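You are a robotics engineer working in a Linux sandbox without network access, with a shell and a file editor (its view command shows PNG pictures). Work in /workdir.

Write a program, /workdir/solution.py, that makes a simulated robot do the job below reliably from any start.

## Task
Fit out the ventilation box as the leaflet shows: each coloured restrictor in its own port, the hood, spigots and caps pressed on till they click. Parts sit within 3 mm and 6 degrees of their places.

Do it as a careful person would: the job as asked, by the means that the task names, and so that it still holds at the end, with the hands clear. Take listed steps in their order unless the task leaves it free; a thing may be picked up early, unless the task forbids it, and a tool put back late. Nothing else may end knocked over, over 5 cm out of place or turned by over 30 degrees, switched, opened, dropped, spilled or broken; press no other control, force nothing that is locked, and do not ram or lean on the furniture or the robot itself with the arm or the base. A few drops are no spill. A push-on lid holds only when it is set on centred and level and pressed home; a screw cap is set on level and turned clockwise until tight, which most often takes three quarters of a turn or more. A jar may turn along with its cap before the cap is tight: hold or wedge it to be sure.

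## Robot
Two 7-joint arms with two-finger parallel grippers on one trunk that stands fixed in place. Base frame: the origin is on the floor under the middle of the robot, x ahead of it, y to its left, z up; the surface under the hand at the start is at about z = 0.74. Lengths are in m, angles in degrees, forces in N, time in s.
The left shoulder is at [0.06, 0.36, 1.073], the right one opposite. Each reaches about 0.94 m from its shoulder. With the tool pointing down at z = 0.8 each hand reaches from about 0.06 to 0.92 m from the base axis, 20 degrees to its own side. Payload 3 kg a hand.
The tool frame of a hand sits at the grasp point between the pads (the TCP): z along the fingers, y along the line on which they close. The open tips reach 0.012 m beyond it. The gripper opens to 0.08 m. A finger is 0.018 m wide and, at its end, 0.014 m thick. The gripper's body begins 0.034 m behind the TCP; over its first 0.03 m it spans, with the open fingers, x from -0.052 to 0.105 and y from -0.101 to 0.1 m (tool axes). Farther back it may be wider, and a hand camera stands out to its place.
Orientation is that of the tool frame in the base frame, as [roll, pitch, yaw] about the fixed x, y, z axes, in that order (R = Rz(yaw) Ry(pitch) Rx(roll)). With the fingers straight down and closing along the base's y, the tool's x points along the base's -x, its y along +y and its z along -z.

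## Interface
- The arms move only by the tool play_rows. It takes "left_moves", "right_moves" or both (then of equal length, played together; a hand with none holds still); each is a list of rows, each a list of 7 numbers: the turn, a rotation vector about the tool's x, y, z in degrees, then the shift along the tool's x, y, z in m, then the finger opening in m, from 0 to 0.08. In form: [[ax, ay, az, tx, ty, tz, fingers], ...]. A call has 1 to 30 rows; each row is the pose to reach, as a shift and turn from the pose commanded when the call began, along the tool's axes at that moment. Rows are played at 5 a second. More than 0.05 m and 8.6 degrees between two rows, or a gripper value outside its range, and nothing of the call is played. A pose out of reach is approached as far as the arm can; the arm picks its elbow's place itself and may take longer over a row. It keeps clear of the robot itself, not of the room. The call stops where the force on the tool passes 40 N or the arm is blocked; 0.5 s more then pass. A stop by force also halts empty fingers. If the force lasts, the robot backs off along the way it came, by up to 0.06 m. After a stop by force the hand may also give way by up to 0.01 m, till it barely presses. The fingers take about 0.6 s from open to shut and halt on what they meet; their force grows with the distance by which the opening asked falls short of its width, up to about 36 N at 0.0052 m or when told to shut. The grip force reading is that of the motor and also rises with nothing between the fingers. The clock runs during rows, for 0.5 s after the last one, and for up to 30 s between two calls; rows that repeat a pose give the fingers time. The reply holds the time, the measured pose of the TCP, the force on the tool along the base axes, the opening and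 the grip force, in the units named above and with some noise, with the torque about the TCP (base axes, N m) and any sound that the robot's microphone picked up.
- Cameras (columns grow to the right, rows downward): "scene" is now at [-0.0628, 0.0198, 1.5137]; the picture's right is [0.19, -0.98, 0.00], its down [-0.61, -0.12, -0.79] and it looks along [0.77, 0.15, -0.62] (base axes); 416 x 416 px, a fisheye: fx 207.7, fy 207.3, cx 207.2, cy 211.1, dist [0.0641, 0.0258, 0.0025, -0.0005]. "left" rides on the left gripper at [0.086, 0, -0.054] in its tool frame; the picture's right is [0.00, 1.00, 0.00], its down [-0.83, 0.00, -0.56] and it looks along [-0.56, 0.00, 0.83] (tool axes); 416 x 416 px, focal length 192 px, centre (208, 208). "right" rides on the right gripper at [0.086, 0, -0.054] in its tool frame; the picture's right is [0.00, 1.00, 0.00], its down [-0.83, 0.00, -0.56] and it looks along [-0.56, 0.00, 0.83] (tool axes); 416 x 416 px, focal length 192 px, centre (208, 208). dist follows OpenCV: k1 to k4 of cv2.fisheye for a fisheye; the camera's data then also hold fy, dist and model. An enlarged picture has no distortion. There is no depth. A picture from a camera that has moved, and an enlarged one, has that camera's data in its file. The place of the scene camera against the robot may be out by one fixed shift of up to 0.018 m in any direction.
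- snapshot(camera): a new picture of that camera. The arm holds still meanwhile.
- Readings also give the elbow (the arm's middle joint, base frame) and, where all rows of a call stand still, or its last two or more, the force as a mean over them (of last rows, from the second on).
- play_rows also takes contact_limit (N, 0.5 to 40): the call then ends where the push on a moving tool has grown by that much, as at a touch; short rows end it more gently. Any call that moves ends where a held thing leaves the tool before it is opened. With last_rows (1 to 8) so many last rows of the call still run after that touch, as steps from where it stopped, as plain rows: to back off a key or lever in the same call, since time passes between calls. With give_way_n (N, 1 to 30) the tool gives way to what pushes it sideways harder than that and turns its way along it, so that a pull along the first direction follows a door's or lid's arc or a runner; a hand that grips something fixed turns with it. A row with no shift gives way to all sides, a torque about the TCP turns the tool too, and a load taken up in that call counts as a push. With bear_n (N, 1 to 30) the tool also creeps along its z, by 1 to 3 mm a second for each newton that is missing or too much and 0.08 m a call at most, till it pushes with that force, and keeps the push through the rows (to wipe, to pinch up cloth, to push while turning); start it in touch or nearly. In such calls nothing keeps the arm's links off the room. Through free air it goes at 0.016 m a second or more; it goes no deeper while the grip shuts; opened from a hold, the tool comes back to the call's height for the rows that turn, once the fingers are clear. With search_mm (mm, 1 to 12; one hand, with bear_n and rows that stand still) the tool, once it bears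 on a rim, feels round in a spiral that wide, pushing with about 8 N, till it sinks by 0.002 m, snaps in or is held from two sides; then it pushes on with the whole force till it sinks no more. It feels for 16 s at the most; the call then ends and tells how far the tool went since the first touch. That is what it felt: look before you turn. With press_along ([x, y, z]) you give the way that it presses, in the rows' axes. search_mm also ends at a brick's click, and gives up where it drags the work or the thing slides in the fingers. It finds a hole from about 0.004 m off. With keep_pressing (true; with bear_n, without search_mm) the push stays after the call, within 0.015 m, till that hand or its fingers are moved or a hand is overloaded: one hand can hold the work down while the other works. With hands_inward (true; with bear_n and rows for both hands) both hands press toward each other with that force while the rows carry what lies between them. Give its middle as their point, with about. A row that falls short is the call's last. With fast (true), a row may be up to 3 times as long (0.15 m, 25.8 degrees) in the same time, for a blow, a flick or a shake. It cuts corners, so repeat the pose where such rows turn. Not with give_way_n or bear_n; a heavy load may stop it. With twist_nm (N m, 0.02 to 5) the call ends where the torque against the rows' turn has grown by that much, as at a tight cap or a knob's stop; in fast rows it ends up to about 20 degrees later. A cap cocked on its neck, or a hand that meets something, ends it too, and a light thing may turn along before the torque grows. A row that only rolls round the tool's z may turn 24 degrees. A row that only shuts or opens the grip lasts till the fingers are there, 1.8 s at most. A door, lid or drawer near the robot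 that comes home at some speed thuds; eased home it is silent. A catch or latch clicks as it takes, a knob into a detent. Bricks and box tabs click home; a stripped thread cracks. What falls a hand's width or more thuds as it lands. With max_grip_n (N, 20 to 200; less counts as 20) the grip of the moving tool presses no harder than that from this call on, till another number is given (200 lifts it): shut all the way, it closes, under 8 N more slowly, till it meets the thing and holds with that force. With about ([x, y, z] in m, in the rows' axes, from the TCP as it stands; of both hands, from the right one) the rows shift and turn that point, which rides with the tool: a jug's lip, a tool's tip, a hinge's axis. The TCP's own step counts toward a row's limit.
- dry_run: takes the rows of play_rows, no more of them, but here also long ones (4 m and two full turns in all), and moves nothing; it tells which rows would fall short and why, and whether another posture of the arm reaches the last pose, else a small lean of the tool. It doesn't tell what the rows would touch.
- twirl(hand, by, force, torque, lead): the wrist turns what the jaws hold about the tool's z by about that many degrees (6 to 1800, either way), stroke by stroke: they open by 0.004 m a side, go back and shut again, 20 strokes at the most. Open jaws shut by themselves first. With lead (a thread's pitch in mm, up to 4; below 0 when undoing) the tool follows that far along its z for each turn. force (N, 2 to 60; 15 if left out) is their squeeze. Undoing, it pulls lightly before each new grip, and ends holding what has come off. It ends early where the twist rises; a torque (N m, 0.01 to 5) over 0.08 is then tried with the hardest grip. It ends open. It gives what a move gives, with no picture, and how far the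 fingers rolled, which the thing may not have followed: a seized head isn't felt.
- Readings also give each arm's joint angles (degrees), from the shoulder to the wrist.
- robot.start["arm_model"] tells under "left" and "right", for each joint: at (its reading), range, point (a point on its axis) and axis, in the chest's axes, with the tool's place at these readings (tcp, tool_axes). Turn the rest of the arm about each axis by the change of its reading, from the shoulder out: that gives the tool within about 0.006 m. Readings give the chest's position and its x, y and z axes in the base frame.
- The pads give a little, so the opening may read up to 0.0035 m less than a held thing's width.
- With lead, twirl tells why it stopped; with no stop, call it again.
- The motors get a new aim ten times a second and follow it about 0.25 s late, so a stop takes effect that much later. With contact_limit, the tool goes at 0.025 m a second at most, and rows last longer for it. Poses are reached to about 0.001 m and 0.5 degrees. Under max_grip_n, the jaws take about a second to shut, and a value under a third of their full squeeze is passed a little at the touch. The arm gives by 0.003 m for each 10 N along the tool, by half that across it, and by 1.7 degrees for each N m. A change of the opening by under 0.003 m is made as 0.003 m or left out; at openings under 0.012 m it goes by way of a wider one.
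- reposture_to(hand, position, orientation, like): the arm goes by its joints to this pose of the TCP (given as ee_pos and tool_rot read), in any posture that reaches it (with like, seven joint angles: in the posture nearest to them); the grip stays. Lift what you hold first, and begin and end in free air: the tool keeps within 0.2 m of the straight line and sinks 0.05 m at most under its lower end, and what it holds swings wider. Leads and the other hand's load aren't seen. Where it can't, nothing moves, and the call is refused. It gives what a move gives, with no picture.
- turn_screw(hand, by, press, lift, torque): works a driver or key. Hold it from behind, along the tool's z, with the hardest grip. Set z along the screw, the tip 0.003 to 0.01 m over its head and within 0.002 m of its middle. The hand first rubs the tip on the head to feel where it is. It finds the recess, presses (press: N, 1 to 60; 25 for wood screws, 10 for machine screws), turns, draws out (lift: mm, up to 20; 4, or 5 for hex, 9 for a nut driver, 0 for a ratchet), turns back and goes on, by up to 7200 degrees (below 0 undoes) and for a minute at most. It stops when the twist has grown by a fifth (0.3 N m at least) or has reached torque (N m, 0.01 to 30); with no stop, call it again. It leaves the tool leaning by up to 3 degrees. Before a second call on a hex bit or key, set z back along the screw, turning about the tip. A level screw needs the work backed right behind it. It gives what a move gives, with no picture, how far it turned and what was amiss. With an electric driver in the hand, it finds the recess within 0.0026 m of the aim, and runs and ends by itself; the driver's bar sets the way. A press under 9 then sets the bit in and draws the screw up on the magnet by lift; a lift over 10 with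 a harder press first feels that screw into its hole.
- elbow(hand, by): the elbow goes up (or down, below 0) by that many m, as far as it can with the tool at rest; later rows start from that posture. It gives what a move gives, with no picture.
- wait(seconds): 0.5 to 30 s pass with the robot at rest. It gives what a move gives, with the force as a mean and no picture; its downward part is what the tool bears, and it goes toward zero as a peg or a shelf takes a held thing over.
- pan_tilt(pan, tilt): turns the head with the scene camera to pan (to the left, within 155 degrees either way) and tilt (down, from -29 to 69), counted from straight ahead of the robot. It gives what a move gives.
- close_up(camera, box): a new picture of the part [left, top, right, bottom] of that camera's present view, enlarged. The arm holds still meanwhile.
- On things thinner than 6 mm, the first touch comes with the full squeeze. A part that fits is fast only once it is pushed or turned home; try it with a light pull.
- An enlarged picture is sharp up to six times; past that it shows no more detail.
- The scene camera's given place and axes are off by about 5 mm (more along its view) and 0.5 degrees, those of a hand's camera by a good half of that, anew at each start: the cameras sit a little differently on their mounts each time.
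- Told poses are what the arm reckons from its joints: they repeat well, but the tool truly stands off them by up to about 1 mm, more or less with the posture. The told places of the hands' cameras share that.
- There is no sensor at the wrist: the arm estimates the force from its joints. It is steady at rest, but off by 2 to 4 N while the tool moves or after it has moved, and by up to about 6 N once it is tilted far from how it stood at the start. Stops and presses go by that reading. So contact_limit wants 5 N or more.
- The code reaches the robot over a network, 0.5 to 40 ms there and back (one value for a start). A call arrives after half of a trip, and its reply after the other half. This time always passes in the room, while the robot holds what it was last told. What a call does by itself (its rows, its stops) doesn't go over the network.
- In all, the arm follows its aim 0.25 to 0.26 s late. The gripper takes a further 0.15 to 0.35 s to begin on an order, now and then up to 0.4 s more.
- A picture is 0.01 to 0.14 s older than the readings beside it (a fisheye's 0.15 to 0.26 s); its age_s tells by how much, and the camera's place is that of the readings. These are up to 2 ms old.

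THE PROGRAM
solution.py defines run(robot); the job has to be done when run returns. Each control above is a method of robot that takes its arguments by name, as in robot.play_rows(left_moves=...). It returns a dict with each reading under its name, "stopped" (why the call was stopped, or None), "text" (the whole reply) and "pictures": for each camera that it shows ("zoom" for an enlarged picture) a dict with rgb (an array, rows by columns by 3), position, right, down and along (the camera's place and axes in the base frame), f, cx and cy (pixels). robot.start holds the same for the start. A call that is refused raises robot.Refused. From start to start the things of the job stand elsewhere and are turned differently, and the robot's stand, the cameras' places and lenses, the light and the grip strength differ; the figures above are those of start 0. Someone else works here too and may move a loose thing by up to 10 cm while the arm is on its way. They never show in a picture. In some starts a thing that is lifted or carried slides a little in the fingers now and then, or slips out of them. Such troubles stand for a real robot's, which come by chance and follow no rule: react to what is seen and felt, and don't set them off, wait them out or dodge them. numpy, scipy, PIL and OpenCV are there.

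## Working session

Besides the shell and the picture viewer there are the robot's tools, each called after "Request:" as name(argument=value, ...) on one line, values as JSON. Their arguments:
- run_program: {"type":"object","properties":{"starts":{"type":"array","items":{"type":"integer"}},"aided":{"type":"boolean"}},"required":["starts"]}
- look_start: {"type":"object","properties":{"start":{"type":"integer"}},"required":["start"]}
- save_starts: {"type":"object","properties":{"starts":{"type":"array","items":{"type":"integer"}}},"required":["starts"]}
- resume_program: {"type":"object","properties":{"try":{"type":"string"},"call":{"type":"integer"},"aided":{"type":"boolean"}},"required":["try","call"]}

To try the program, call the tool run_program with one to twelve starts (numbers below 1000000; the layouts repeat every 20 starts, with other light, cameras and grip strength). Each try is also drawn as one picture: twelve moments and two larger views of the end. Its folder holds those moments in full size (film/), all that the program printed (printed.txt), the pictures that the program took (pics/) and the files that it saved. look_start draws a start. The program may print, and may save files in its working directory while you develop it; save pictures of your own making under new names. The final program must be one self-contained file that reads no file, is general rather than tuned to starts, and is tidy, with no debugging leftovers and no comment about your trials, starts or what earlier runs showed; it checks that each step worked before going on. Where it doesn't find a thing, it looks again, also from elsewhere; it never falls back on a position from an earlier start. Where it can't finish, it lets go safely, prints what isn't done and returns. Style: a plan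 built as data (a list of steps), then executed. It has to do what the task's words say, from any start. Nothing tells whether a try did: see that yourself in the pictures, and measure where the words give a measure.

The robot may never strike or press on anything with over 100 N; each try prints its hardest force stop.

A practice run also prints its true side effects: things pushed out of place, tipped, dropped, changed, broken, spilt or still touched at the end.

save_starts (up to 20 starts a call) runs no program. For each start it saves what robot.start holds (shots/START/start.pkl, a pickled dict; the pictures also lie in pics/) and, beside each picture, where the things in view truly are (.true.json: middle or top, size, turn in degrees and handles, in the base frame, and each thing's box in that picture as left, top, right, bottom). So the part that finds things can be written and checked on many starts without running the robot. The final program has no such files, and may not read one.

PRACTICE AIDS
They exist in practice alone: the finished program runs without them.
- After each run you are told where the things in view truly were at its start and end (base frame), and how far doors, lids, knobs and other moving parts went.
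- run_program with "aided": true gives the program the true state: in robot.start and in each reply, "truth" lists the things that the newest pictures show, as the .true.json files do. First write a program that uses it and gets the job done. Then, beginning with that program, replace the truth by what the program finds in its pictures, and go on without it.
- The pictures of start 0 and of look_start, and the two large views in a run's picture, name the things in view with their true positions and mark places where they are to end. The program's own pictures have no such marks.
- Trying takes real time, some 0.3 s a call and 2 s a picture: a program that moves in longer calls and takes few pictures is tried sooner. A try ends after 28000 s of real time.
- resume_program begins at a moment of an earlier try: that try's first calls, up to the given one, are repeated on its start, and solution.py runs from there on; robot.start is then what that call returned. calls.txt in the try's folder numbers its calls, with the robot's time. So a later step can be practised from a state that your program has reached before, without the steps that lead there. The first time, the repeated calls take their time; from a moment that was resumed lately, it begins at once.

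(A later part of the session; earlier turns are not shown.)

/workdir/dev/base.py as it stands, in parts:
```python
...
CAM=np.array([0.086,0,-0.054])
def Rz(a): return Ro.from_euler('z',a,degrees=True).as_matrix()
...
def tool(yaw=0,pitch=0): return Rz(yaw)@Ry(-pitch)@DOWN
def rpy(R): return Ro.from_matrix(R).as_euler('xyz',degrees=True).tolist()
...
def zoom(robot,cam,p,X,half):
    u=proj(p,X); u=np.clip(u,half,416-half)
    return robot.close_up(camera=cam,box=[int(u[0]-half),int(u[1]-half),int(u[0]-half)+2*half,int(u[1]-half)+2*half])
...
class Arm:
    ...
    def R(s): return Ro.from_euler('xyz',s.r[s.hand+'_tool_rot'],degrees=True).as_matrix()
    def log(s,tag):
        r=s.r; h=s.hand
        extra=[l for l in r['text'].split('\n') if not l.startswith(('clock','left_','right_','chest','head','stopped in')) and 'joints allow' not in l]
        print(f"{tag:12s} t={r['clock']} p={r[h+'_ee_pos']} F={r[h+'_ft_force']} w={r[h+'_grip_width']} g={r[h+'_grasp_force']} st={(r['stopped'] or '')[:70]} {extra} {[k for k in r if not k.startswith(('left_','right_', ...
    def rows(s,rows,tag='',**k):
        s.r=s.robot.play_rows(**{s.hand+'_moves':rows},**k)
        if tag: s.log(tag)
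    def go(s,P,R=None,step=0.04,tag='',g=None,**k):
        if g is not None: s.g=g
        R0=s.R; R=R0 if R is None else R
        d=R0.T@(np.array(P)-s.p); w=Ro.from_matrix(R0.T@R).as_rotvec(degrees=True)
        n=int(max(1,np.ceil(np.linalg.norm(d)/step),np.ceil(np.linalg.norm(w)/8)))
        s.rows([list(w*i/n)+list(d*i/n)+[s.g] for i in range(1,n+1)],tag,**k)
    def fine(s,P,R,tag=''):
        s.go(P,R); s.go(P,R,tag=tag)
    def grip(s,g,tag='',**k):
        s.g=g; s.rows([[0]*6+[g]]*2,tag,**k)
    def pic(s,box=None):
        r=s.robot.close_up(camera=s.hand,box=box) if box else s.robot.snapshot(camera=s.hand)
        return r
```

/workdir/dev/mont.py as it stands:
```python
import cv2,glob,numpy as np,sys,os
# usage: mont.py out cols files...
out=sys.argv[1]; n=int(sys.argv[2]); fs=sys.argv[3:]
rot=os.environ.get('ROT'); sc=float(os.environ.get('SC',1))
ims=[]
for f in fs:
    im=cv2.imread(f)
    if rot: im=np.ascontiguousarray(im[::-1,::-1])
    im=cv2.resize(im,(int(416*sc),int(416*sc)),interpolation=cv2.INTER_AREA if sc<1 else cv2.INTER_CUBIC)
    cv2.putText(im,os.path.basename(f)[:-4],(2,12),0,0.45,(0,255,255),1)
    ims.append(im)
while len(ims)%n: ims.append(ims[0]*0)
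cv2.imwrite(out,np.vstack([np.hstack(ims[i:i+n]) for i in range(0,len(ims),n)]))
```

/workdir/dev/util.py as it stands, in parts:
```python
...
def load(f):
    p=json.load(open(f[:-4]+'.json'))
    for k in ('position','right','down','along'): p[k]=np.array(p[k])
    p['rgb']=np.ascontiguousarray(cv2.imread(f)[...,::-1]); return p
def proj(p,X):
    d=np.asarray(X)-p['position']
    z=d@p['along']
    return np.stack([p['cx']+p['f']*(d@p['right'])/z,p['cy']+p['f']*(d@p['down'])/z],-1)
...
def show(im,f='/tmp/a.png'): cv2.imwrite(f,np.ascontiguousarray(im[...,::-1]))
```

```bash
cd /workdir; python - <<'E'
s=open('dev/base.py').read()
i=s.index("    def log(s,tag)"); j=s.index("    def rows(")
s=s[:i]+'''    def log(s,tag):
        r=s.r; h=s.hand
        print(tag,r[h+'_ee_pos'],'F',r[h+'_ft_force'],'w',r[h+'_grip_width'],r[h+'_grasp_force'],'STOP' if r['stopped'] else '',r.get('heard',''))
'''+s[j:]
open('dev/base.py','w').write(s)
E
cat dev/base.py > solution.py; cat >> solution.py <<'E'
def run(robot):
    L=Arm(robot,'left'); Rr=Arm(robot,'right')
    H=np.array([0.712,0.119,0]); Y=-90.8
    def hp(x,y,z): return H+Rz(Y)@[x,y,z]
    def tr(n):
        r=robot.snapshot(camera=a.hand)
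        print('   truth',[(t['name'][:9],t['centre'],t['yaw'],t['tilt']) for t in r['truth'] if (n in t['name']) and t['centre'][2]>0.78])
    a=L; a.g=0; R=tool(-1)
    def press(n,s=0.004):
        F0=np.array(a.r[a.hand+'_ft_force'])
        for i in range(n):
            u=np.array([0.06,0.36 if a.hand=='left' else -0.36,0])-a.p*[1,1,0]; u/=np.linalg.norm(u)
            F=np.array(a.r[a.hand+'_ft_force'])-F0
            d=a.R.T@(np.array([0,0,-s])+0.16*s*u+F*[1,1,0]*0.00012)
            a.rows([[0,0,0,*(d/2),a.g],[0,0,0,*d,a.g]],'press')
            if a.r['stopped']: break
    a.go(hp(-0.105,0,0.853),R); a.fine(hp(-0.1065,0,0.852),R,'hover'); tr('hood')
    a.go(hp(-0.1065,0,0.843),R,0.002,'insert',contact_limit=6)
    press(5); tr('hood')
    a.go(a.p,R); a.rows([[0,0,0,0,0,-0.0165,0]],'unload'); press(2,-0.002); tr('hood')
    a.grip(0.04); a.go(hp(-0.105,0,0.93),R); a.go([0.4,0.5,1.05])
    a=Rr; a.r=L.r
    a.go([0.563,-0.199,0.95],R,g=0.075); a.fine([0.563,-0.199,0.85],R)
    a.go([0.563,-0.199,0.790],R,0.015)
    a.grip(0)
    a.go([0.563,-0.199,0.93],R,0.03); 
    a.go(hp(0.135,-0.045,0.93),R);a.fine(hp(0.135,-0.045,0.885),R,'hover'); tr('spig')
    a.go(hp(0.135,-0.045,0.865),R,0.002,'insert',contact_limit=6)
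    press(5); tr('spig')
    a.grip(0.07)
    a.go(hp(0.135,-0.045,0.93),R)
    R4=tool(44)
    a.go([0.653,-0.2,0.93],R4,g=0.075); a.fine([0.653,-0.2,0.82],R4)
    a.go([0.653,-0.2,0.7635],R4,0.015)
    a.grip(0.061,'g61'); a.grip(0.0565,'shut'); a.pic([80,150,336,406])
    a.go([0.653,-0.2,0.93],R4,0.03,'lift')
    a.go(hp(0.135,-0.045,0.93),R4);a.fine(hp(0.135,-0.045,0.9),R4,'hover'); tr('seal'); a.pic([80,150,336,406])
    a.go(hp(0.135,-0.045,0.856),R4,0.003,'insert',contact_limit=6); tr('seal'); a.pic([80,150,336,406])
    a.grip(0.068,'open')
    a.go(hp(0.135,-0.045,0.95),R4); tr('seal')
    a.pic([128,90,288,250])
E
```

```text
(no output)
```

Request:
resume_program(try="runs/009_start0", call=33, aided=true)

```text
start 0: the program ran to its end; ended at 99 s after 58 calls; force stops 0; side effects: none; picture: runs/012_start0/film.png
truly, at the start (base frame, m): air distribution housing middle [0.712, 0.119, 0.793], turned -91.0 degrees; pleated filter middle [0.71, 0.369, 0.785], turned -91.0 degrees; green flow restrictor middle [0.559, 0.193, 0.76], turned 100.0 degrees; yellow flow restrictor middle [0.512, 0.032, 0.76], turned 12.0 degrees; red flow restrictor middle [0.583, 0.022, 0.76], turned -1.0 degrees; yellow flow restrictor middle [0.561, 0.101, 0.76], turned -91.0 degrees; blue duct seal middle [0.653, -0.2, 0.754], turned -91.0 degrees; blue duct seal middle [0.652, -0.285, 0.754], turned -91.0 degrees; blue duct seal middle [0.743, -0.201, 0.754], turned -91.0 degrees; blue duct seal middle [0.746, -0.297, 0.754], turned -101.0 degrees; orange filter hood middle [0.734, 0.501, 0.759], turned -121.0 degrees; black duct spigot middle [0.55, -0.059, 0.774], turned 158.0 degrees; black duct spigot middle [0.563, -0.199, 0.774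], turned -91.0 degrees; black duct spigot middle [0.505, -0.312, 0.772], turned 130.0 degrees; black duct spigot middle [0.772, -0.109, 0.774], turned -63.0 degrees; white blanking cap middle [0.556, 0.337, 0.757], turned -100.0 degrees
truly, at the end (base frame, m): air distribution housing middle [0.711, 0.119, 0.793], turned -91.0 degrees; green flow restrictor middle [0.559, 0.193, 0.76], turned 100.0 degrees; yellow flow restrictor middle [0.512, 0.032, 0.76], turned 12.0 degrees; red flow restrictor middle [0.583, 0.022, 0.76], turned -1.0 degrees; yellow flow restrictor middle [0.561, 0.101, 0.76], turned -91.0 degrees; blue duct seal middle [0.651, -0.197, 0.754], turned -91.0 degrees; blue duct seal middle [0.652, -0.285, 0.754], turned -91.0 degrees; blue duct seal middle [0.743, -0.201, 0.754], turned -91.0 degrees; blue duct seal middle [0.746, -0.297, 0.754], turned -101.0 degrees; orange filter hood middle [0.713, 0.226, 0.84], turned -90.0 degrees; black duct spigot middle [0.55, -0.059, 0.774], turned 158.0 degrees; black duct spigot middle [0.666, -0.015, 0.854], turned -91.0 degrees; black duct spigot middle [0.505, -0.312, 0.772], turned 130.0 degrees; black duct spigot middle [0.772, -0.109, 0.774], turned -63.0 degrees; white blanking cap middle [0.556, 0.337, 0.757], turned -100.0 degrees; white blanking cap middle [0.608, 0.523, 0.757], turned -119.0 degrees
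hover [0.7135, 0.2252, 0.8522] F [-0.3, 1.0, -0.2] w 0.0256 35.8  
   truth [('orange fi', [0.713, 0.225, 0.845], -91.0, 0)]
insert [0.714, 0.2262, 0.848] F [-0.8, 1.8, 1.2] w 0.0256 36.4 STOP 
press [0.714, 0.2262, 0.8478] F [-0.6, 2.3, 7.2] w 0.0256 36.1  
press [0.7141, 0.2262, 0.8477] F [-3.6, 2.6, 14.6] w 0.0256 36.1  
press [0.7141, 0.226, 0.8473] F [-4.0, 3.4, 24.0] w 0.0256 36.4  snap
press [0.7137, 0.2266, 0.8468] F [-2.0, 3.4, 27.4] w 0.0256 35.5  
press [0.7137, 0.2266, 0.8467] F [-1.8, 2.4, 33.8] w 0.0256 35.9  
   truth [('orange fi', [0.713, 0.226, 0.84], -90.0, 0)]
unload [0.7137, 0.2266, 0.8466] F [10.8, -1.2, 1.2] w 0.0256 36.0  
press [0.7134, 0.2267, 0.8466] F [11.5, -1.3, -2.1] w 0.0256 36.2  
press [0.7133, 0.2267, 0.8466] F [9.5, 0.0, -5.6] w 0.0256 35.8  
   truth [('orange fi', [0.713, 0.226, 0.84], -90.0, 0)]
hover [0.6654, -0.0156, 0.8855] F [1.3, 0.5, -2.3] w 0.0479 36.6  
   truth [('black duc', [0.665, -0.016, 0.869], -91.0, 0)]
insert [0.6652, -0.0148, 0.8702] F [2.1, -0.2, 0.4] w 0.0479 36.2 STOP 
press [0.6652, -0.0151, 0.8699] F [1.9, -0.1, 5.3] w 0.0479 35.7  
press [0.6652, -0.0151, 0.8699] F [4.3, -0.1, 9.2] w 0.0479 36.2  
press [0.6656, -0.0153, 0.8701] F [-4.7, -2.6, 18.8] w 0.0479 35.8  
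press [0.6658, -0.0152, 0.8698] F [1.5, -1.7, 22.5] w 0.0479 35.4  
press [0.6658, -0.0152, 0.8697] F [2.1, -1.2, 29.5] w 0.0479 35.9  
   truth [('black duc', [0.666, -0.015, 0.854], -91.0, 0)]
g61 [0.6526, -0.1997, 0.764] F [1.2, -0.8, -0.7] w 0.0608 0.1  
shut [0.6526, -0.1997, 0.7641] F [1.2, -0.8, -0.7] w 0.0565 2.0  
lift [0.6531, -0.2003, 0.9299] F [0.3, 1.5, -2.0] w 0.0562 0.2  thud
hover [0.6658, -0.0154, 0.9001] F [0.1, -1.0, -0.3] w 0.0562 0.1  
   truth []
insert [0.6653, -0.0152, 0.8558] F [1.4, -1.2, -0.8] w 0.0562 0.0  
   truth []
open [0.6652, -0.0153, 0.8558] F [1.4, -1.3, -0.9] w 0.068 0.1  
   truth []
```

```bash
cd /workdir; d=$(ls -d runs/*_start0* | tail -1); head -18 $d/printed.txt | cut -c1-200; python dev/mont.py /tmp/a.png 4 $(ls $d/pics/*zoom.png | tail -4)
```

```text
hover [0.7135, 0.2252, 0.8522] F [-0.3, 1.0, -0.2] w 0.0256 35.8  
   truth [('orange fi', [0.713, 0.225, 0.845], -91.0, 0)]
insert [0.714, 0.2262, 0.848] F [-0.8, 1.8, 1.2] w 0.0256 36.4 STOP 
press [0.714, 0.2262, 0.8478] F [-0.6, 2.3, 7.2] w 0.0256 36.1  
press [0.7141, 0.2262, 0.8477] F [-3.6, 2.6, 14.6] w 0.0256 36.1  
press [0.7141, 0.226, 0.8473] F [-4.0, 3.4, 24.0] w 0.0256 36.4  snap
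press [0.7137, 0.2266, 0.8468] F [-2.0, 3.4, 27.4] w 0.0256 35.5  
press [0.7137, 0.2266, 0.8467] F [-1.8, 2.4, 33.8] w 0.0256 35.9  
   truth [('orange fi', [0.713, 0.226, 0.84], -90.0, 0)]
unload [0.7137, 0.2266, 0.8466] F [10.8, -1.2, 1.2] w 0.0256 36.0  
press [0.7134, 0.2267, 0.8466] F [11.5, -1.3, -2.1] w 0.0256 36.2  
press [0.7133, 0.2267, 0.8466] F [9.5, 0.0, -5.6] w 0.0256 35.8  
   truth [('orange fi', [0.713, 0.226, 0.84], -90.0, 0)]
hover [0.6654, -0.0156, 0.8855] F [1.3, 0.5, -2.3] w 0.0479 36.6  
   truth [('black duc', [0.665, -0.016, 0.869], -91.0, 0)]
insert [0.6652, -0.0148, 0.8702] F [2.1, -0.2, 0.4] w 0.0479 36.2 STOP 
press [0.6652, -0.0151, 0.8699] F [1.9, -0.1, 5.3] w 0.0479 35.7  
press [0.6652, -0.0151, 0.8699] F [4.3, -0.1, 9.2] w 0.0479 36.2  
```

View /tmp/a.png

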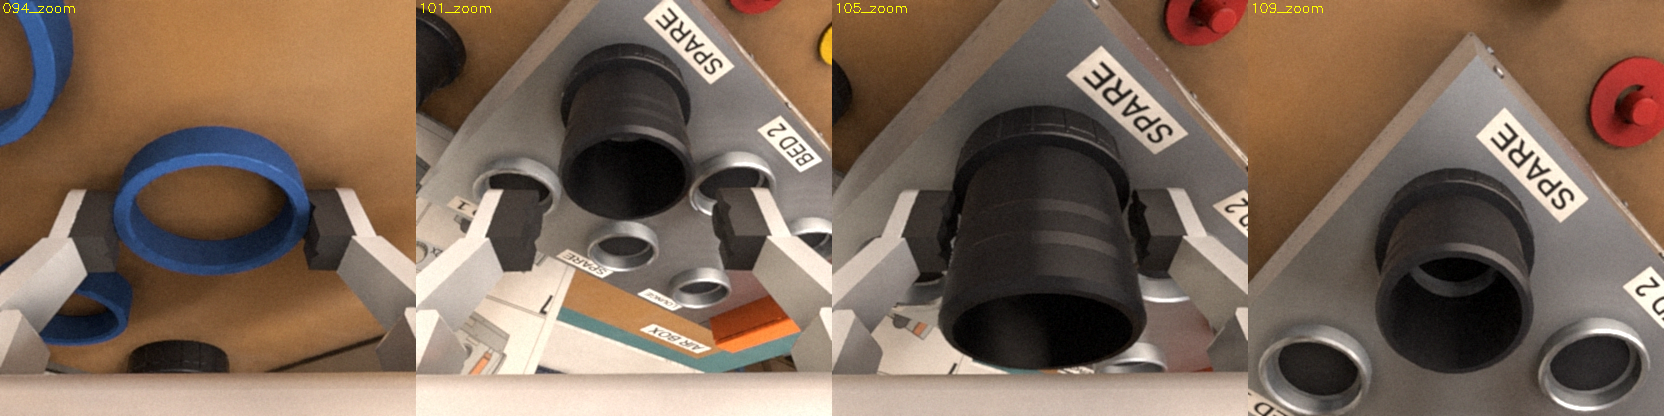

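```bash
cd /workdir; cat dev/base.py > solution.py; cat >> solution.py <<'E'
def run(robot):
    a=Arm(robot,'right')
    def tr(tag):
        r=robot.snapshot(camera=a.hand)
        T=[t for t in r['truth'] if 'seal' in t['name']]
        t=min(T,key=lambda t:np.linalg.norm(t['centre']-a.p))
        print('  ',tag,'rel',(np.array(t['centre'])-a.p).round(4),'z',t['centre'][2],'tilt',t['tilt'],'w',a.r['right_grip_width'],a.r['right_grasp_force'])
    R4=tool(44)
    for S,D,w,w2 in (([0.653,-0.2],[0.55,-0.059],0.0545,None),([0.652,-0.285],[0.563,-0.199],0.052,0.057)):
        a.go([*S,0.85],R4,g=0.072); a.fine([*S,0.80],R4)
        a.go([*S,0.7625],R4,0.015)
        a.grip(w,'shut'); tr('shut')
        a.go([*S,0.85],R4,0.02,'lift'); tr('lift')
        a.go([*D,0.85],R4,0.03); a.fine([*D,0.811],R4,'hover'); tr('hover'); a.pic([80,150,336,406])
        if w2: a.go([*D,0.8075],R4,0.002); a.grip(w2); tr('relaxed')
        a.go([*D,0.777],R4,0.003,'insert',contact_limit=5); tr('in'); a.pic([80,150,336,406])
        a.grip(0.068); a.go([*D,0.85],R4); tr('end')
    R=tool(90); S=np.array([0.743,-0.201]); D=np.array([0.772,-0.109]); o=np.array([-0.0275,0])
    a.go([*(S+o),0.85],R,g=0.02); a.fine([*(S+o),0.80],R)
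    a.go([*(S+o),0.766],R,0.015); a.grip(0,'shut'); tr('shut')
    a.go([*(S+o),0.85],R,0.02,'lift'); tr('lift')
    a.go([*(D+o),0.85],R,0.03); a.fine([*(D+o),0.82],R,'hover'); tr('hover'); a.pic([80,150,336,406])
    a.go([*(D+o),0.812],R,0.002,'insert',contact_limit=5); tr('in')
    a.grip(0.014); a.go([*(D+o),0.85],R); tr('end'); a.pic([80,80,336,336])
E
```

```text
(no output)
```

Request:
run_program(starts=[0], aided=true)

```text
start 0: the program ran to its end; ended at 50 s after 60 calls; force stops 0; side effects: none; picture: runs/013_start0/film.png
truly, at the start (base frame, m): air distribution housing middle [0.712, 0.119, 0.793], turned -91.0 degrees; pleated filter middle [0.71, 0.369, 0.785], turned -91.0 degrees; green flow restrictor middle [0.559, 0.193, 0.76], turned 100.0 degrees; yellow flow restrictor middle [0.512, 0.032, 0.76], turned 12.0 degrees; red flow restrictor middle [0.583, 0.022, 0.76], turned -1.0 degrees; yellow flow restrictor middle [0.561, 0.101, 0.76], turned -91.0 degrees; blue duct seal middle [0.653, -0.2, 0.754], turned -91.0 degrees; blue duct seal middle [0.652, -0.285, 0.754], turned -91.0 degrees; blue duct seal middle [0.743, -0.201, 0.754], turned -91.0 degrees; blue duct seal middle [0.746, -0.297, 0.754], turned -101.0 degrees; orange filter hood middle [0.734, 0.501, 0.759], turned -121.0 degrees; black duct spigot middle [0.55, -0.059, 0.774], turned 158.0 degrees; black duct spigot middle [0.563, -0.199, 0.774], turned -91.0 degrees; black duct spigot middle [0.505, -0.312, 0.772], turned 130.0 degrees; black duct spigot middle [0.772, -0.109, 0.774], turned -63.0 degrees; white blanking cap middle [0.556, 0.337, 0.757], turned -100.0 degrees
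truly, at the end (base frame, m): air distribution housing middle [0.712, 0.119, 0.793], turned -91.0 degrees; pleated filter middle [0.71, 0.369, 0.785], turned -91.0 degrees; green flow restrictor middle [0.559, 0.193, 0.76], turned 100.0 degrees; yellow flow restrictor middle [0.512, 0.032, 0.76], turned 12.0 degrees; red flow restrictor middle [0.583, 0.022, 0.76], turned -1.0 degrees; yellow flow restrictor middle [0.561, 0.101, 0.76], turned -91.0 degrees; blue duct seal middle [0.653, -0.199, 0.754], turned -91.0 degrees; blue duct seal middle [0.651, -0.286, 0.754], turned -91.0 degrees; blue duct seal middle [0.773, -0.11, 0.767], turned -92.0 degrees; blue duct seal middle [0.746, -0.297, 0.754], turned -101.0 degrees; orange filter hood middle [0.734, 0.501, 0.759], turned -121.0 degrees; black duct spigot middle [0.55, -0.059, 0.774], turned 158.0 degrees; black duct spigot middle [0.563, -0.199, 0.774], turned -91.0 degrees; black duct spigot middle [0.505, -0.312, 0.772], turned 130.0 degrees; black duct spigot middle [0.772, -0.109, 0.774], turned -63.0 degrees; white blanking cap middle [0.556, 0.337, 0.757], turned -100.0 degrees
shut [0.653, -0.2004, 0.7622] F [-0.7, -0.3, -1.1] w 0.0547 2.4  
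   shut rel [ 0.      0.0004 -0.0082] z 0.754 tilt 0 w 0.0547 2.4
lift [0.6532, -0.1993, 0.8503] F [0.3, 0.2, -1.4] w 0.054 0.2  
   lift rel [-0.0002  0.0003 -0.0963] z 0.754 tilt 0 w 0.054 0.2
hover [0.5504, -0.0596, 0.8098] F [0.3, 0.8, -0.9] w 0.054 0.0  
   hover rel [ 0.1026 -0.1394 -0.0558] z 0.754 tilt 0 w 0.054 0.0
insert [0.5492, -0.0589, 0.7773] F [0.5, 0.7, 0.0] w 0.054 0.1  
   in rel [ 0.1038 -0.1401 -0.0233] z 0.754 tilt 0 w 0.054 0.1
   end rel [ 0.1025 -0.1398 -0.0953] z 0.754 tilt 0 w 0.068 0.0
shut [0.6518, -0.2842, 0.7621] F [1.1, -0.5, -0.3] w 0.0518 0.0  
   shut rel [-0.0008  0.0002 -0.0081] z 0.754 tilt 0 w 0.0518 0.0
lift [0.6515, -0.2857, 0.85] F [1.3, -0.5, -1.8] w 0.0518 0.0  
   lift rel [-0.0005 -0.0003 -0.096 ] z 0.754 tilt 0 w 0.0518 0.0
hover [0.5633, -0.1995, 0.811] F [0.3, 0.6, -2.0] w 0.0518 0.1  
   hover rel [ 0.0897  0.0005 -0.057 ] z 0.754 tilt 0 w 0.0518 0.1
   relaxed rel [ 0.0903 -0.0006 -0.0533] z 0.754 tilt 0 w 0.0569 0.0
insert [0.5632, -0.1992, 0.7773] F [-0.3, 0.5, -0.1] w 0.0569 0.0  
   in rel [ 0.0898  0.0002 -0.0233] z 0.754 tilt 0 w 0.0569 0.0
   end rel [ 0.0899  0.0007 -0.0957] z 0.754 tilt 0 w 0.0677 0.0
shut [0.7155, -0.2001, 0.7664] F [1.2, -0.1, 0.2] w 0.005 35.8  
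   shut rel [ 0.0255  0.0001 -0.0114] z 0.755 tilt 0 w 0.005 35.8
lift [0.7155, -0.2011, 0.85] F [1.8, -0.7, -1.2] w 0.005 36.2  
   lift rel [ 0.0265  0.0001 -0.012 ] z 0.838 tilt 1 w 0.005 36.2
hover [0.7439, -0.1099, 0.8185] F [1.1, 0.4, -0.4] w 0.005 35.9  
   hover rel [ 0.0261 -0.0001 -0.0115] z 0.807 tilt 0 w 0.005 35.9
insert [0.7444, -0.1092, 0.8121] F [1.3, 0.7, -1.4] w 0.005 36.3  
   in rel [ 0.0256  0.0002 -0.0121] z 0.8 tilt 0 w 0.005 36.3
   end rel [ 0.0289 -0.0009 -0.0824] z 0.767 tilt 0 w 0.014 0.2
```

```bash
cd /workdir; d=$(ls -d runs/*_start0* | tail -1); head -3 $d/printed.txt | cut -c1-200; SC=0.75 python dev/mont.py /tmp/a.png 6 $(ls $d/pics/*zoom.png)
```

```text
shut [0.653, -0.2004, 0.7622] F [-0.7, -0.3, -1.1] w 0.0547 2.4  
   shut rel [ 0.      0.0004 -0.0082] z 0.754 tilt 0 w 0.0547 2.4
lift [0.6532, -0.1993, 0.8503] F [0.3, 0.2, -1.4] w 0.054 0.2  
```

View /tmp/a.png

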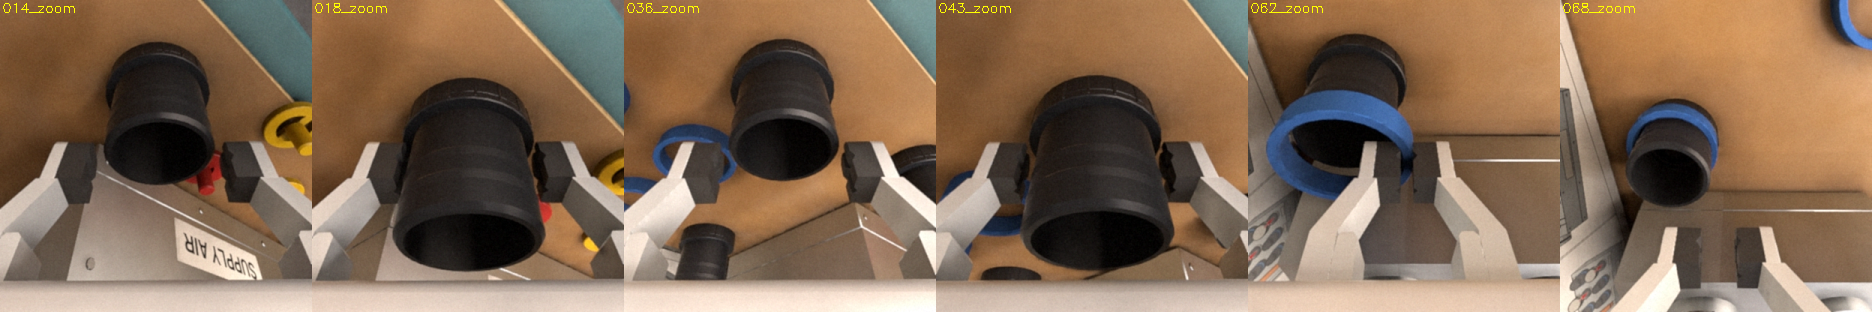

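```bash
cd /workdir
cat dev/base.py > solution.py; cat >> solution.py <<'E'
def run(robot):
    robot.reposture_to(hand='left',position=[0.5,0.12,1.0],orientation=rpy(tool(0)))
    def look(X):
        R=tool(90,56); P=np.array(X)-R@CAM
        robot.reposture_to(hand='right',position=P.tolist(),orientation=rpy(R))
        p=robot.snapshot(camera='right')['pictures']['right']
        zoom(robot,'right',p,[0.48,0.12,1.07],70)
    look([0.49,-0.25,1.04])
    robot.reposture_to(hand='left',position=[0.5,0.12,1.0],orientation=rpy(tool(-90)))
    p=robot.snapshot(camera='right')['pictures']['right']
    zoom(robot,'right',p,[0.5,0.12,1.07],70)
E
```

```text
(no output)
```

Request:
run_program(starts=[0], aided=true)

```text
start 0: the program ran to its end; ended at 8 s after 7 calls; force stops 0; side effects: none; picture: runs/014_start0/film.png
truly, at the start (base frame, m): air distribution housing middle [0.712, 0.119, 0.793], turned -91.0 degrees; pleated filter middle [0.71, 0.369, 0.785], turned -91.0 degrees; green flow restrictor middle [0.559, 0.193, 0.76], turned 100.0 degrees; yellow flow restrictor middle [0.512, 0.032, 0.76], turned 12.0 degrees; red flow restrictor middle [0.583, 0.022, 0.76], turned -1.0 degrees; yellow flow restrictor middle [0.561, 0.101, 0.76], turned -91.0 degrees; blue duct seal middle [0.653, -0.2, 0.754], turned -91.0 degrees; blue duct seal middle [0.652, -0.285, 0.754], turned -91.0 degrees; blue duct seal middle [0.743, -0.201, 0.754], turned -91.0 degrees; blue duct seal middle [0.746, -0.297, 0.754], turned -101.0 degrees; orange filter hood middle [0.734, 0.501, 0.759], turned -121.0 degrees; black duct spigot middle [0.55, -0.059, 0.774], turned 158.0 degrees; black duct spigot middle [0.563, -0.199, 0.774], turned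 -91.0 degrees; black duct spigot middle [0.505, -0.312, 0.772], turned 130.0 degrees; black duct spigot middle [0.772, -0.109, 0.774], turned -63.0 degrees; white blanking cap middle [0.556, 0.337, 0.757], turned -100.0 degrees
truly, at the end (base frame, m): air distribution housing middle [0.712, 0.119, 0.793], turned -91.0 degrees; pleated filter middle [0.71, 0.369, 0.785], turned -91.0 degrees; green flow restrictor middle [0.559, 0.193, 0.76], turned 100.0 degrees; yellow flow restrictor middle [0.512, 0.032, 0.76], turned 12.0 degrees; red flow restrictor middle [0.583, 0.022, 0.76], turned -1.0 degrees; yellow flow restrictor middle [0.561, 0.101, 0.76], turned -91.0 degrees; blue duct seal middle [0.653, -0.2, 0.754], turned -91.0 degrees; blue duct seal middle [0.652, -0.285, 0.754], turned -91.0 degrees; blue duct seal middle [0.743, -0.201, 0.754], turned -91.0 degrees; blue duct seal middle [0.746, -0.297, 0.754], turned -101.0 degrees; orange filter hood middle [0.734, 0.501, 0.759], turned -121.0 degrees; black duct spigot middle [0.55, -0.059, 0.774], turned 158.0 degrees; black duct spigot middle [0.563, -0.199, 0.774], turned -91.0 degrees; black duct spigot middle [0.505, -0.312, 0.772], turned 130.0 degrees; black duct spigot middle [0.772, -0.109, 0.774], turned -63.0 degrees; white blanking cap middle [0.556, 0.337, 0.757], turned -100.0 degrees
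```

```bash
cd /workdir; python - <<'E'
import sys; sys.path.insert(0,'dev')
from util import *
d=sorted(glob.glob('runs/*_start0'))[-1]
out=[]
for f in sorted(glob.glob(d+'/pics/*zoom.png')):
    p=load(f); res=0.0004
    xs=np.arange(-0.14,0.14,res); zs=np.arange(0.2,-0.03,-res)
    X=np.array([0.5,0.12,1.0])+xs[None,:,None]*np.array([1,0,0])+zs[:,None,None]*np.array([0,0,1])
    u=(proj(p,X)-.5).astype('f4'); im=cv2.remap(p['rgb'],u[...,0],u[...,1],cv2.INTER_CUBIC)
    for g in range(-14,21):
        col=(255,0,0) if g%5==0 else (0,255,255); i=int(round((g*.01+.14)/res)); j=int(round((.2-g*.01)/res))
        if 0<=i<len(xs): im[::4,i]=col
        if 0<=j<len(zs): im[j,::4]=col
    out.append(im)
show(np.hstack(out))
E
```

```text
(no output)
```

View /tmp/a.png

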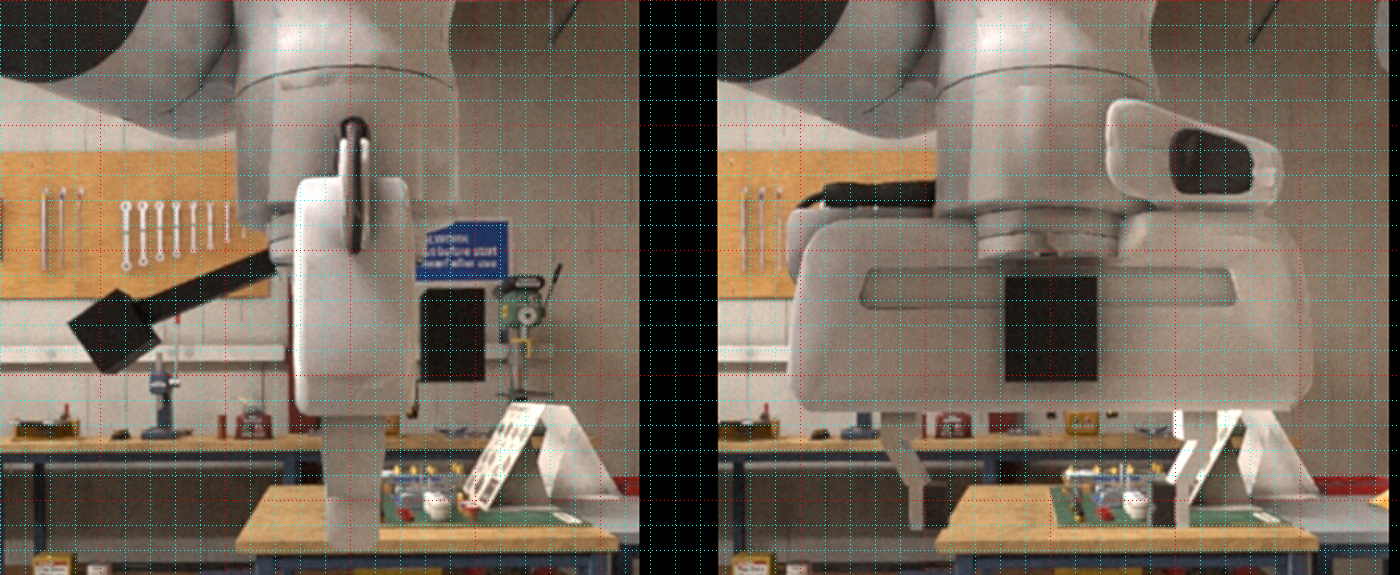

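```bash
cd /workdir; ls; ls dev; cat dev/util.py; cat dev/base.py; cat dev/kin.py; cat dev/mont.py
```

```text
dev
pics
runs
shots
solution.py
start0
base.py
kin.py
mont.py
util.py
import numpy as np, cv2, json, glob
def load(f):
    p=json.load(open(f[:-4]+'.json'))
    for k in ('position','right','down','along'): p[k]=np.array(p[k])
    p['rgb']=np.ascontiguousarray(cv2.imread(f)[...,::-1]); return p
def proj(p,X):
    d=np.asarray(X)-p['position']
    z=d@p['along']
    return np.stack([p['cx']+p['f']*(d@p['right'])/z,p['cy']+p['f']*(d@p['down'])/z],-1)
def ray(p,u,v): return p['along']+p['right']*(u-p['cx'])/p['f']+p['down']*(v-p['cy'])/p['f']
def hit(p,u,v,z):
    d=ray(p,u,v); return p['position']+d*(z-p['position'][2])/d[2]
def ortho(p,c,yaw,w,h,res,grid=0.01):
    a=np.radians(yaw); ex=np.array([np.cos(a),np.sin(a),0]); ey=np.array([-np.sin(a),np.cos(a),0])
    xs=np.arange(-w/2,w/2,res); ys=np.arange(h/2,-h/2,-res)
    X=np.array(c)+xs[None,:,None]*ex+ys[:,None,None]*ey
    u=(proj(p,X)-0.5).astype('f4')
    im=cv2.remap(p['rgb'],u[...,0],u[...,1],cv2.INTER_CUBIC)
    if grid:
        for g in np.arange(-50,51)*grid:
            i=int(round((g+w/2)/res)); j=int(round((h/2-g)/res))
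            col=(255,0,0) if abs(round(g/grid))%5==0 else (0,255,255)
            if 0<=i<len(xs): im[::4,i]=col
            if 0<=j<len(ys): im[j,::4]=col
    return im
def show(im,f='/tmp/a.png'): cv2.imwrite(f,np.ascontiguousarray(im[...,::-1]))
import numpy as np, cv2, json
from scipy.spatial.transform import Rotation as Ro
DOWN=np.diag([-1.,1,-1])
CAM=np.array([0.086,0,-0.054])
def Rz(a): return Ro.from_euler('z',a,degrees=True).as_matrix()
def Ry(a): return Ro.from_euler('y',a,degrees=True).as_matrix()
def tool(yaw=0,pitch=0): return Rz(yaw)@Ry(-pitch)@DOWN
def rpy(R): return Ro.from_matrix(R).as_euler('xyz',degrees=True).tolist()
def proj(p,X):
    d=np.array(X)-p['position']
    return np.array([p['cx']+p['f']*d@p['right']/(d@p['along']),p['cy']+p['f']*d@p['down']/(d@p['along'])])
def zoom(robot,cam,p,X,half):
    u=proj(p,X); u=np.clip(u,half,416-half)
    return robot.close_up(camera=cam,box=[int(u[0]-half),int(u[1]-half),int(u[0]-half)+2*half,int(u[1]-half)+2*half])
def view(robot,hand,X,dist,yaw,pitch,halves,off=0):
    """camera at dist from X; ray 'off' degrees from tool z toward -x"""
    R=tool(yaw,pitch); a=np.radians(off); d=R@np.array([-np.sin(a),0,np.cos(a)])
    c=np.array(X)-dist*d; P=c-R@CAM
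    r=robot.reposture_to(hand=hand,position=P.tolist(),orientation=rpy(R))
    p=robot.snapshot(camera=hand)['pictures'][hand]
    for h in halves: zoom(robot,hand,p,X,h)
    return p
class Arm:
    def __init__(s,robot,hand):
        s.robot=robot; s.hand=hand; s.r=robot.start; s.g=0.08
    @property
    def p(s): return np.array(s.r[s.hand+'_ee_pos'])
    @property
    def R(s): return Ro.from_euler('xyz',s.r[s.hand+'_tool_rot'],degrees=True).as_matrix()
    def log(s,tag):
        r=s.r; h=s.hand
        print(tag,r[h+'_ee_pos'],'F',r[h+'_ft_force'],'w',r[h+'_grip_width'],r[h+'_grasp_force'],'STOP' if r['stopped'] else '',r.get('heard',''))
    def rows(s,rows,tag='',**k):
        s.r=s.robot.play_rows(**{s.hand+'_moves':rows},**k)
        if tag: s.log(tag)
    def go(s,P,R=None,step=0.04,tag='',g=None,**k):
        if g is not None: s.g=g
        R0=s.R; R=R0 if R is None else R
        d=R0.T@(np.array(P)-s.p); w=Ro.from_matrix(R0.T@R).as_rotvec(degrees=True)
        n=int(max(1,np.ceil(np.linalg.norm(d)/step),np.ceil(np.linalg.norm(w)/8)))
        s.rows([list(w*i/n)+list(d*i/n)+[s.g] for i in range(1,n+1)],tag,**k)
    def fine(s,P,R,tag=''):
        s.go(P,R); s.go(P,R,tag=tag)
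    def grip(s,g,tag='',**k):
        s.g=g; s.rows([[0]*6+[g]]*2,tag,**k)
    def pic(s,box=None):
        r=s.robot.close_up(camera=s.hand,box=box) if box else s.robot.snapshot(camera=s.hand)
        return r
def rodrigues(axis, angle):
    x, y, z = axis
    K = np.array([[0, -z, y], [z, 0, -x], [-y, x, 0]])
    return np.eye(3) + np.sin(angle) * K + (1 - np.cos(angle)) * K @ K
class Chain:
    def __init__(s, m, chest):
        s.at=np.radians(m['at']); s.pt=np.array(m['point'])+chest; s.ax=np.array(m['axis']); s.ax/=np.linalg.norm(s.ax,axis=1)[:,None]
        s.tcp=np.array(m['tcp'])+chest; s.R=np.array(m['tool_axes']).T
    def fk(s,q):
        R=np.eye(3); t=np.zeros(3); A=[];P=[]
        for i in range(7):
            a=R@s.ax[i]; p=R@s.pt[i]+t; A.append(a); P.append(p)
            Q=rodrigues(a,q[i]-s.at[i]); R=Q@R; t=Q@(t-p)+p
        e=R@s.tcp+t; A=np.array(A); P=np.array(P)
        return e,R@s.R,np.vstack([np.cross(A,e-P).T,A.T])
import cv2,glob,numpy as np,sys,os
# usage: mont.py out cols files...
out=sys.argv[1]; n=int(sys.argv[2]); fs=sys.argv[3:]
rot=os.environ.get('ROT'); sc=float(os.environ.get('SC',1))
ims=[]
for f in fs:
    im=cv2.imread(f)
    if rot: im=np.ascontiguousarray(im[::-1,::-1])
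    im=cv2.resize(im,(int(416*sc),int(416*sc)),interpolation=cv2.INTER_AREA if sc<1 else cv2.INTER_CUBIC)
    cv2.putText(im,os.path.basename(f)[:-4],(2,12),0,0.45,(0,255,255),1)
    ims.append(im)
while len(ims)%n: ims.append(ims[0]*0)
cv2.imwrite(out,np.vstack([np.hstack(ims[i:i+n]) for i in range(0,len(ims),n)]))
```

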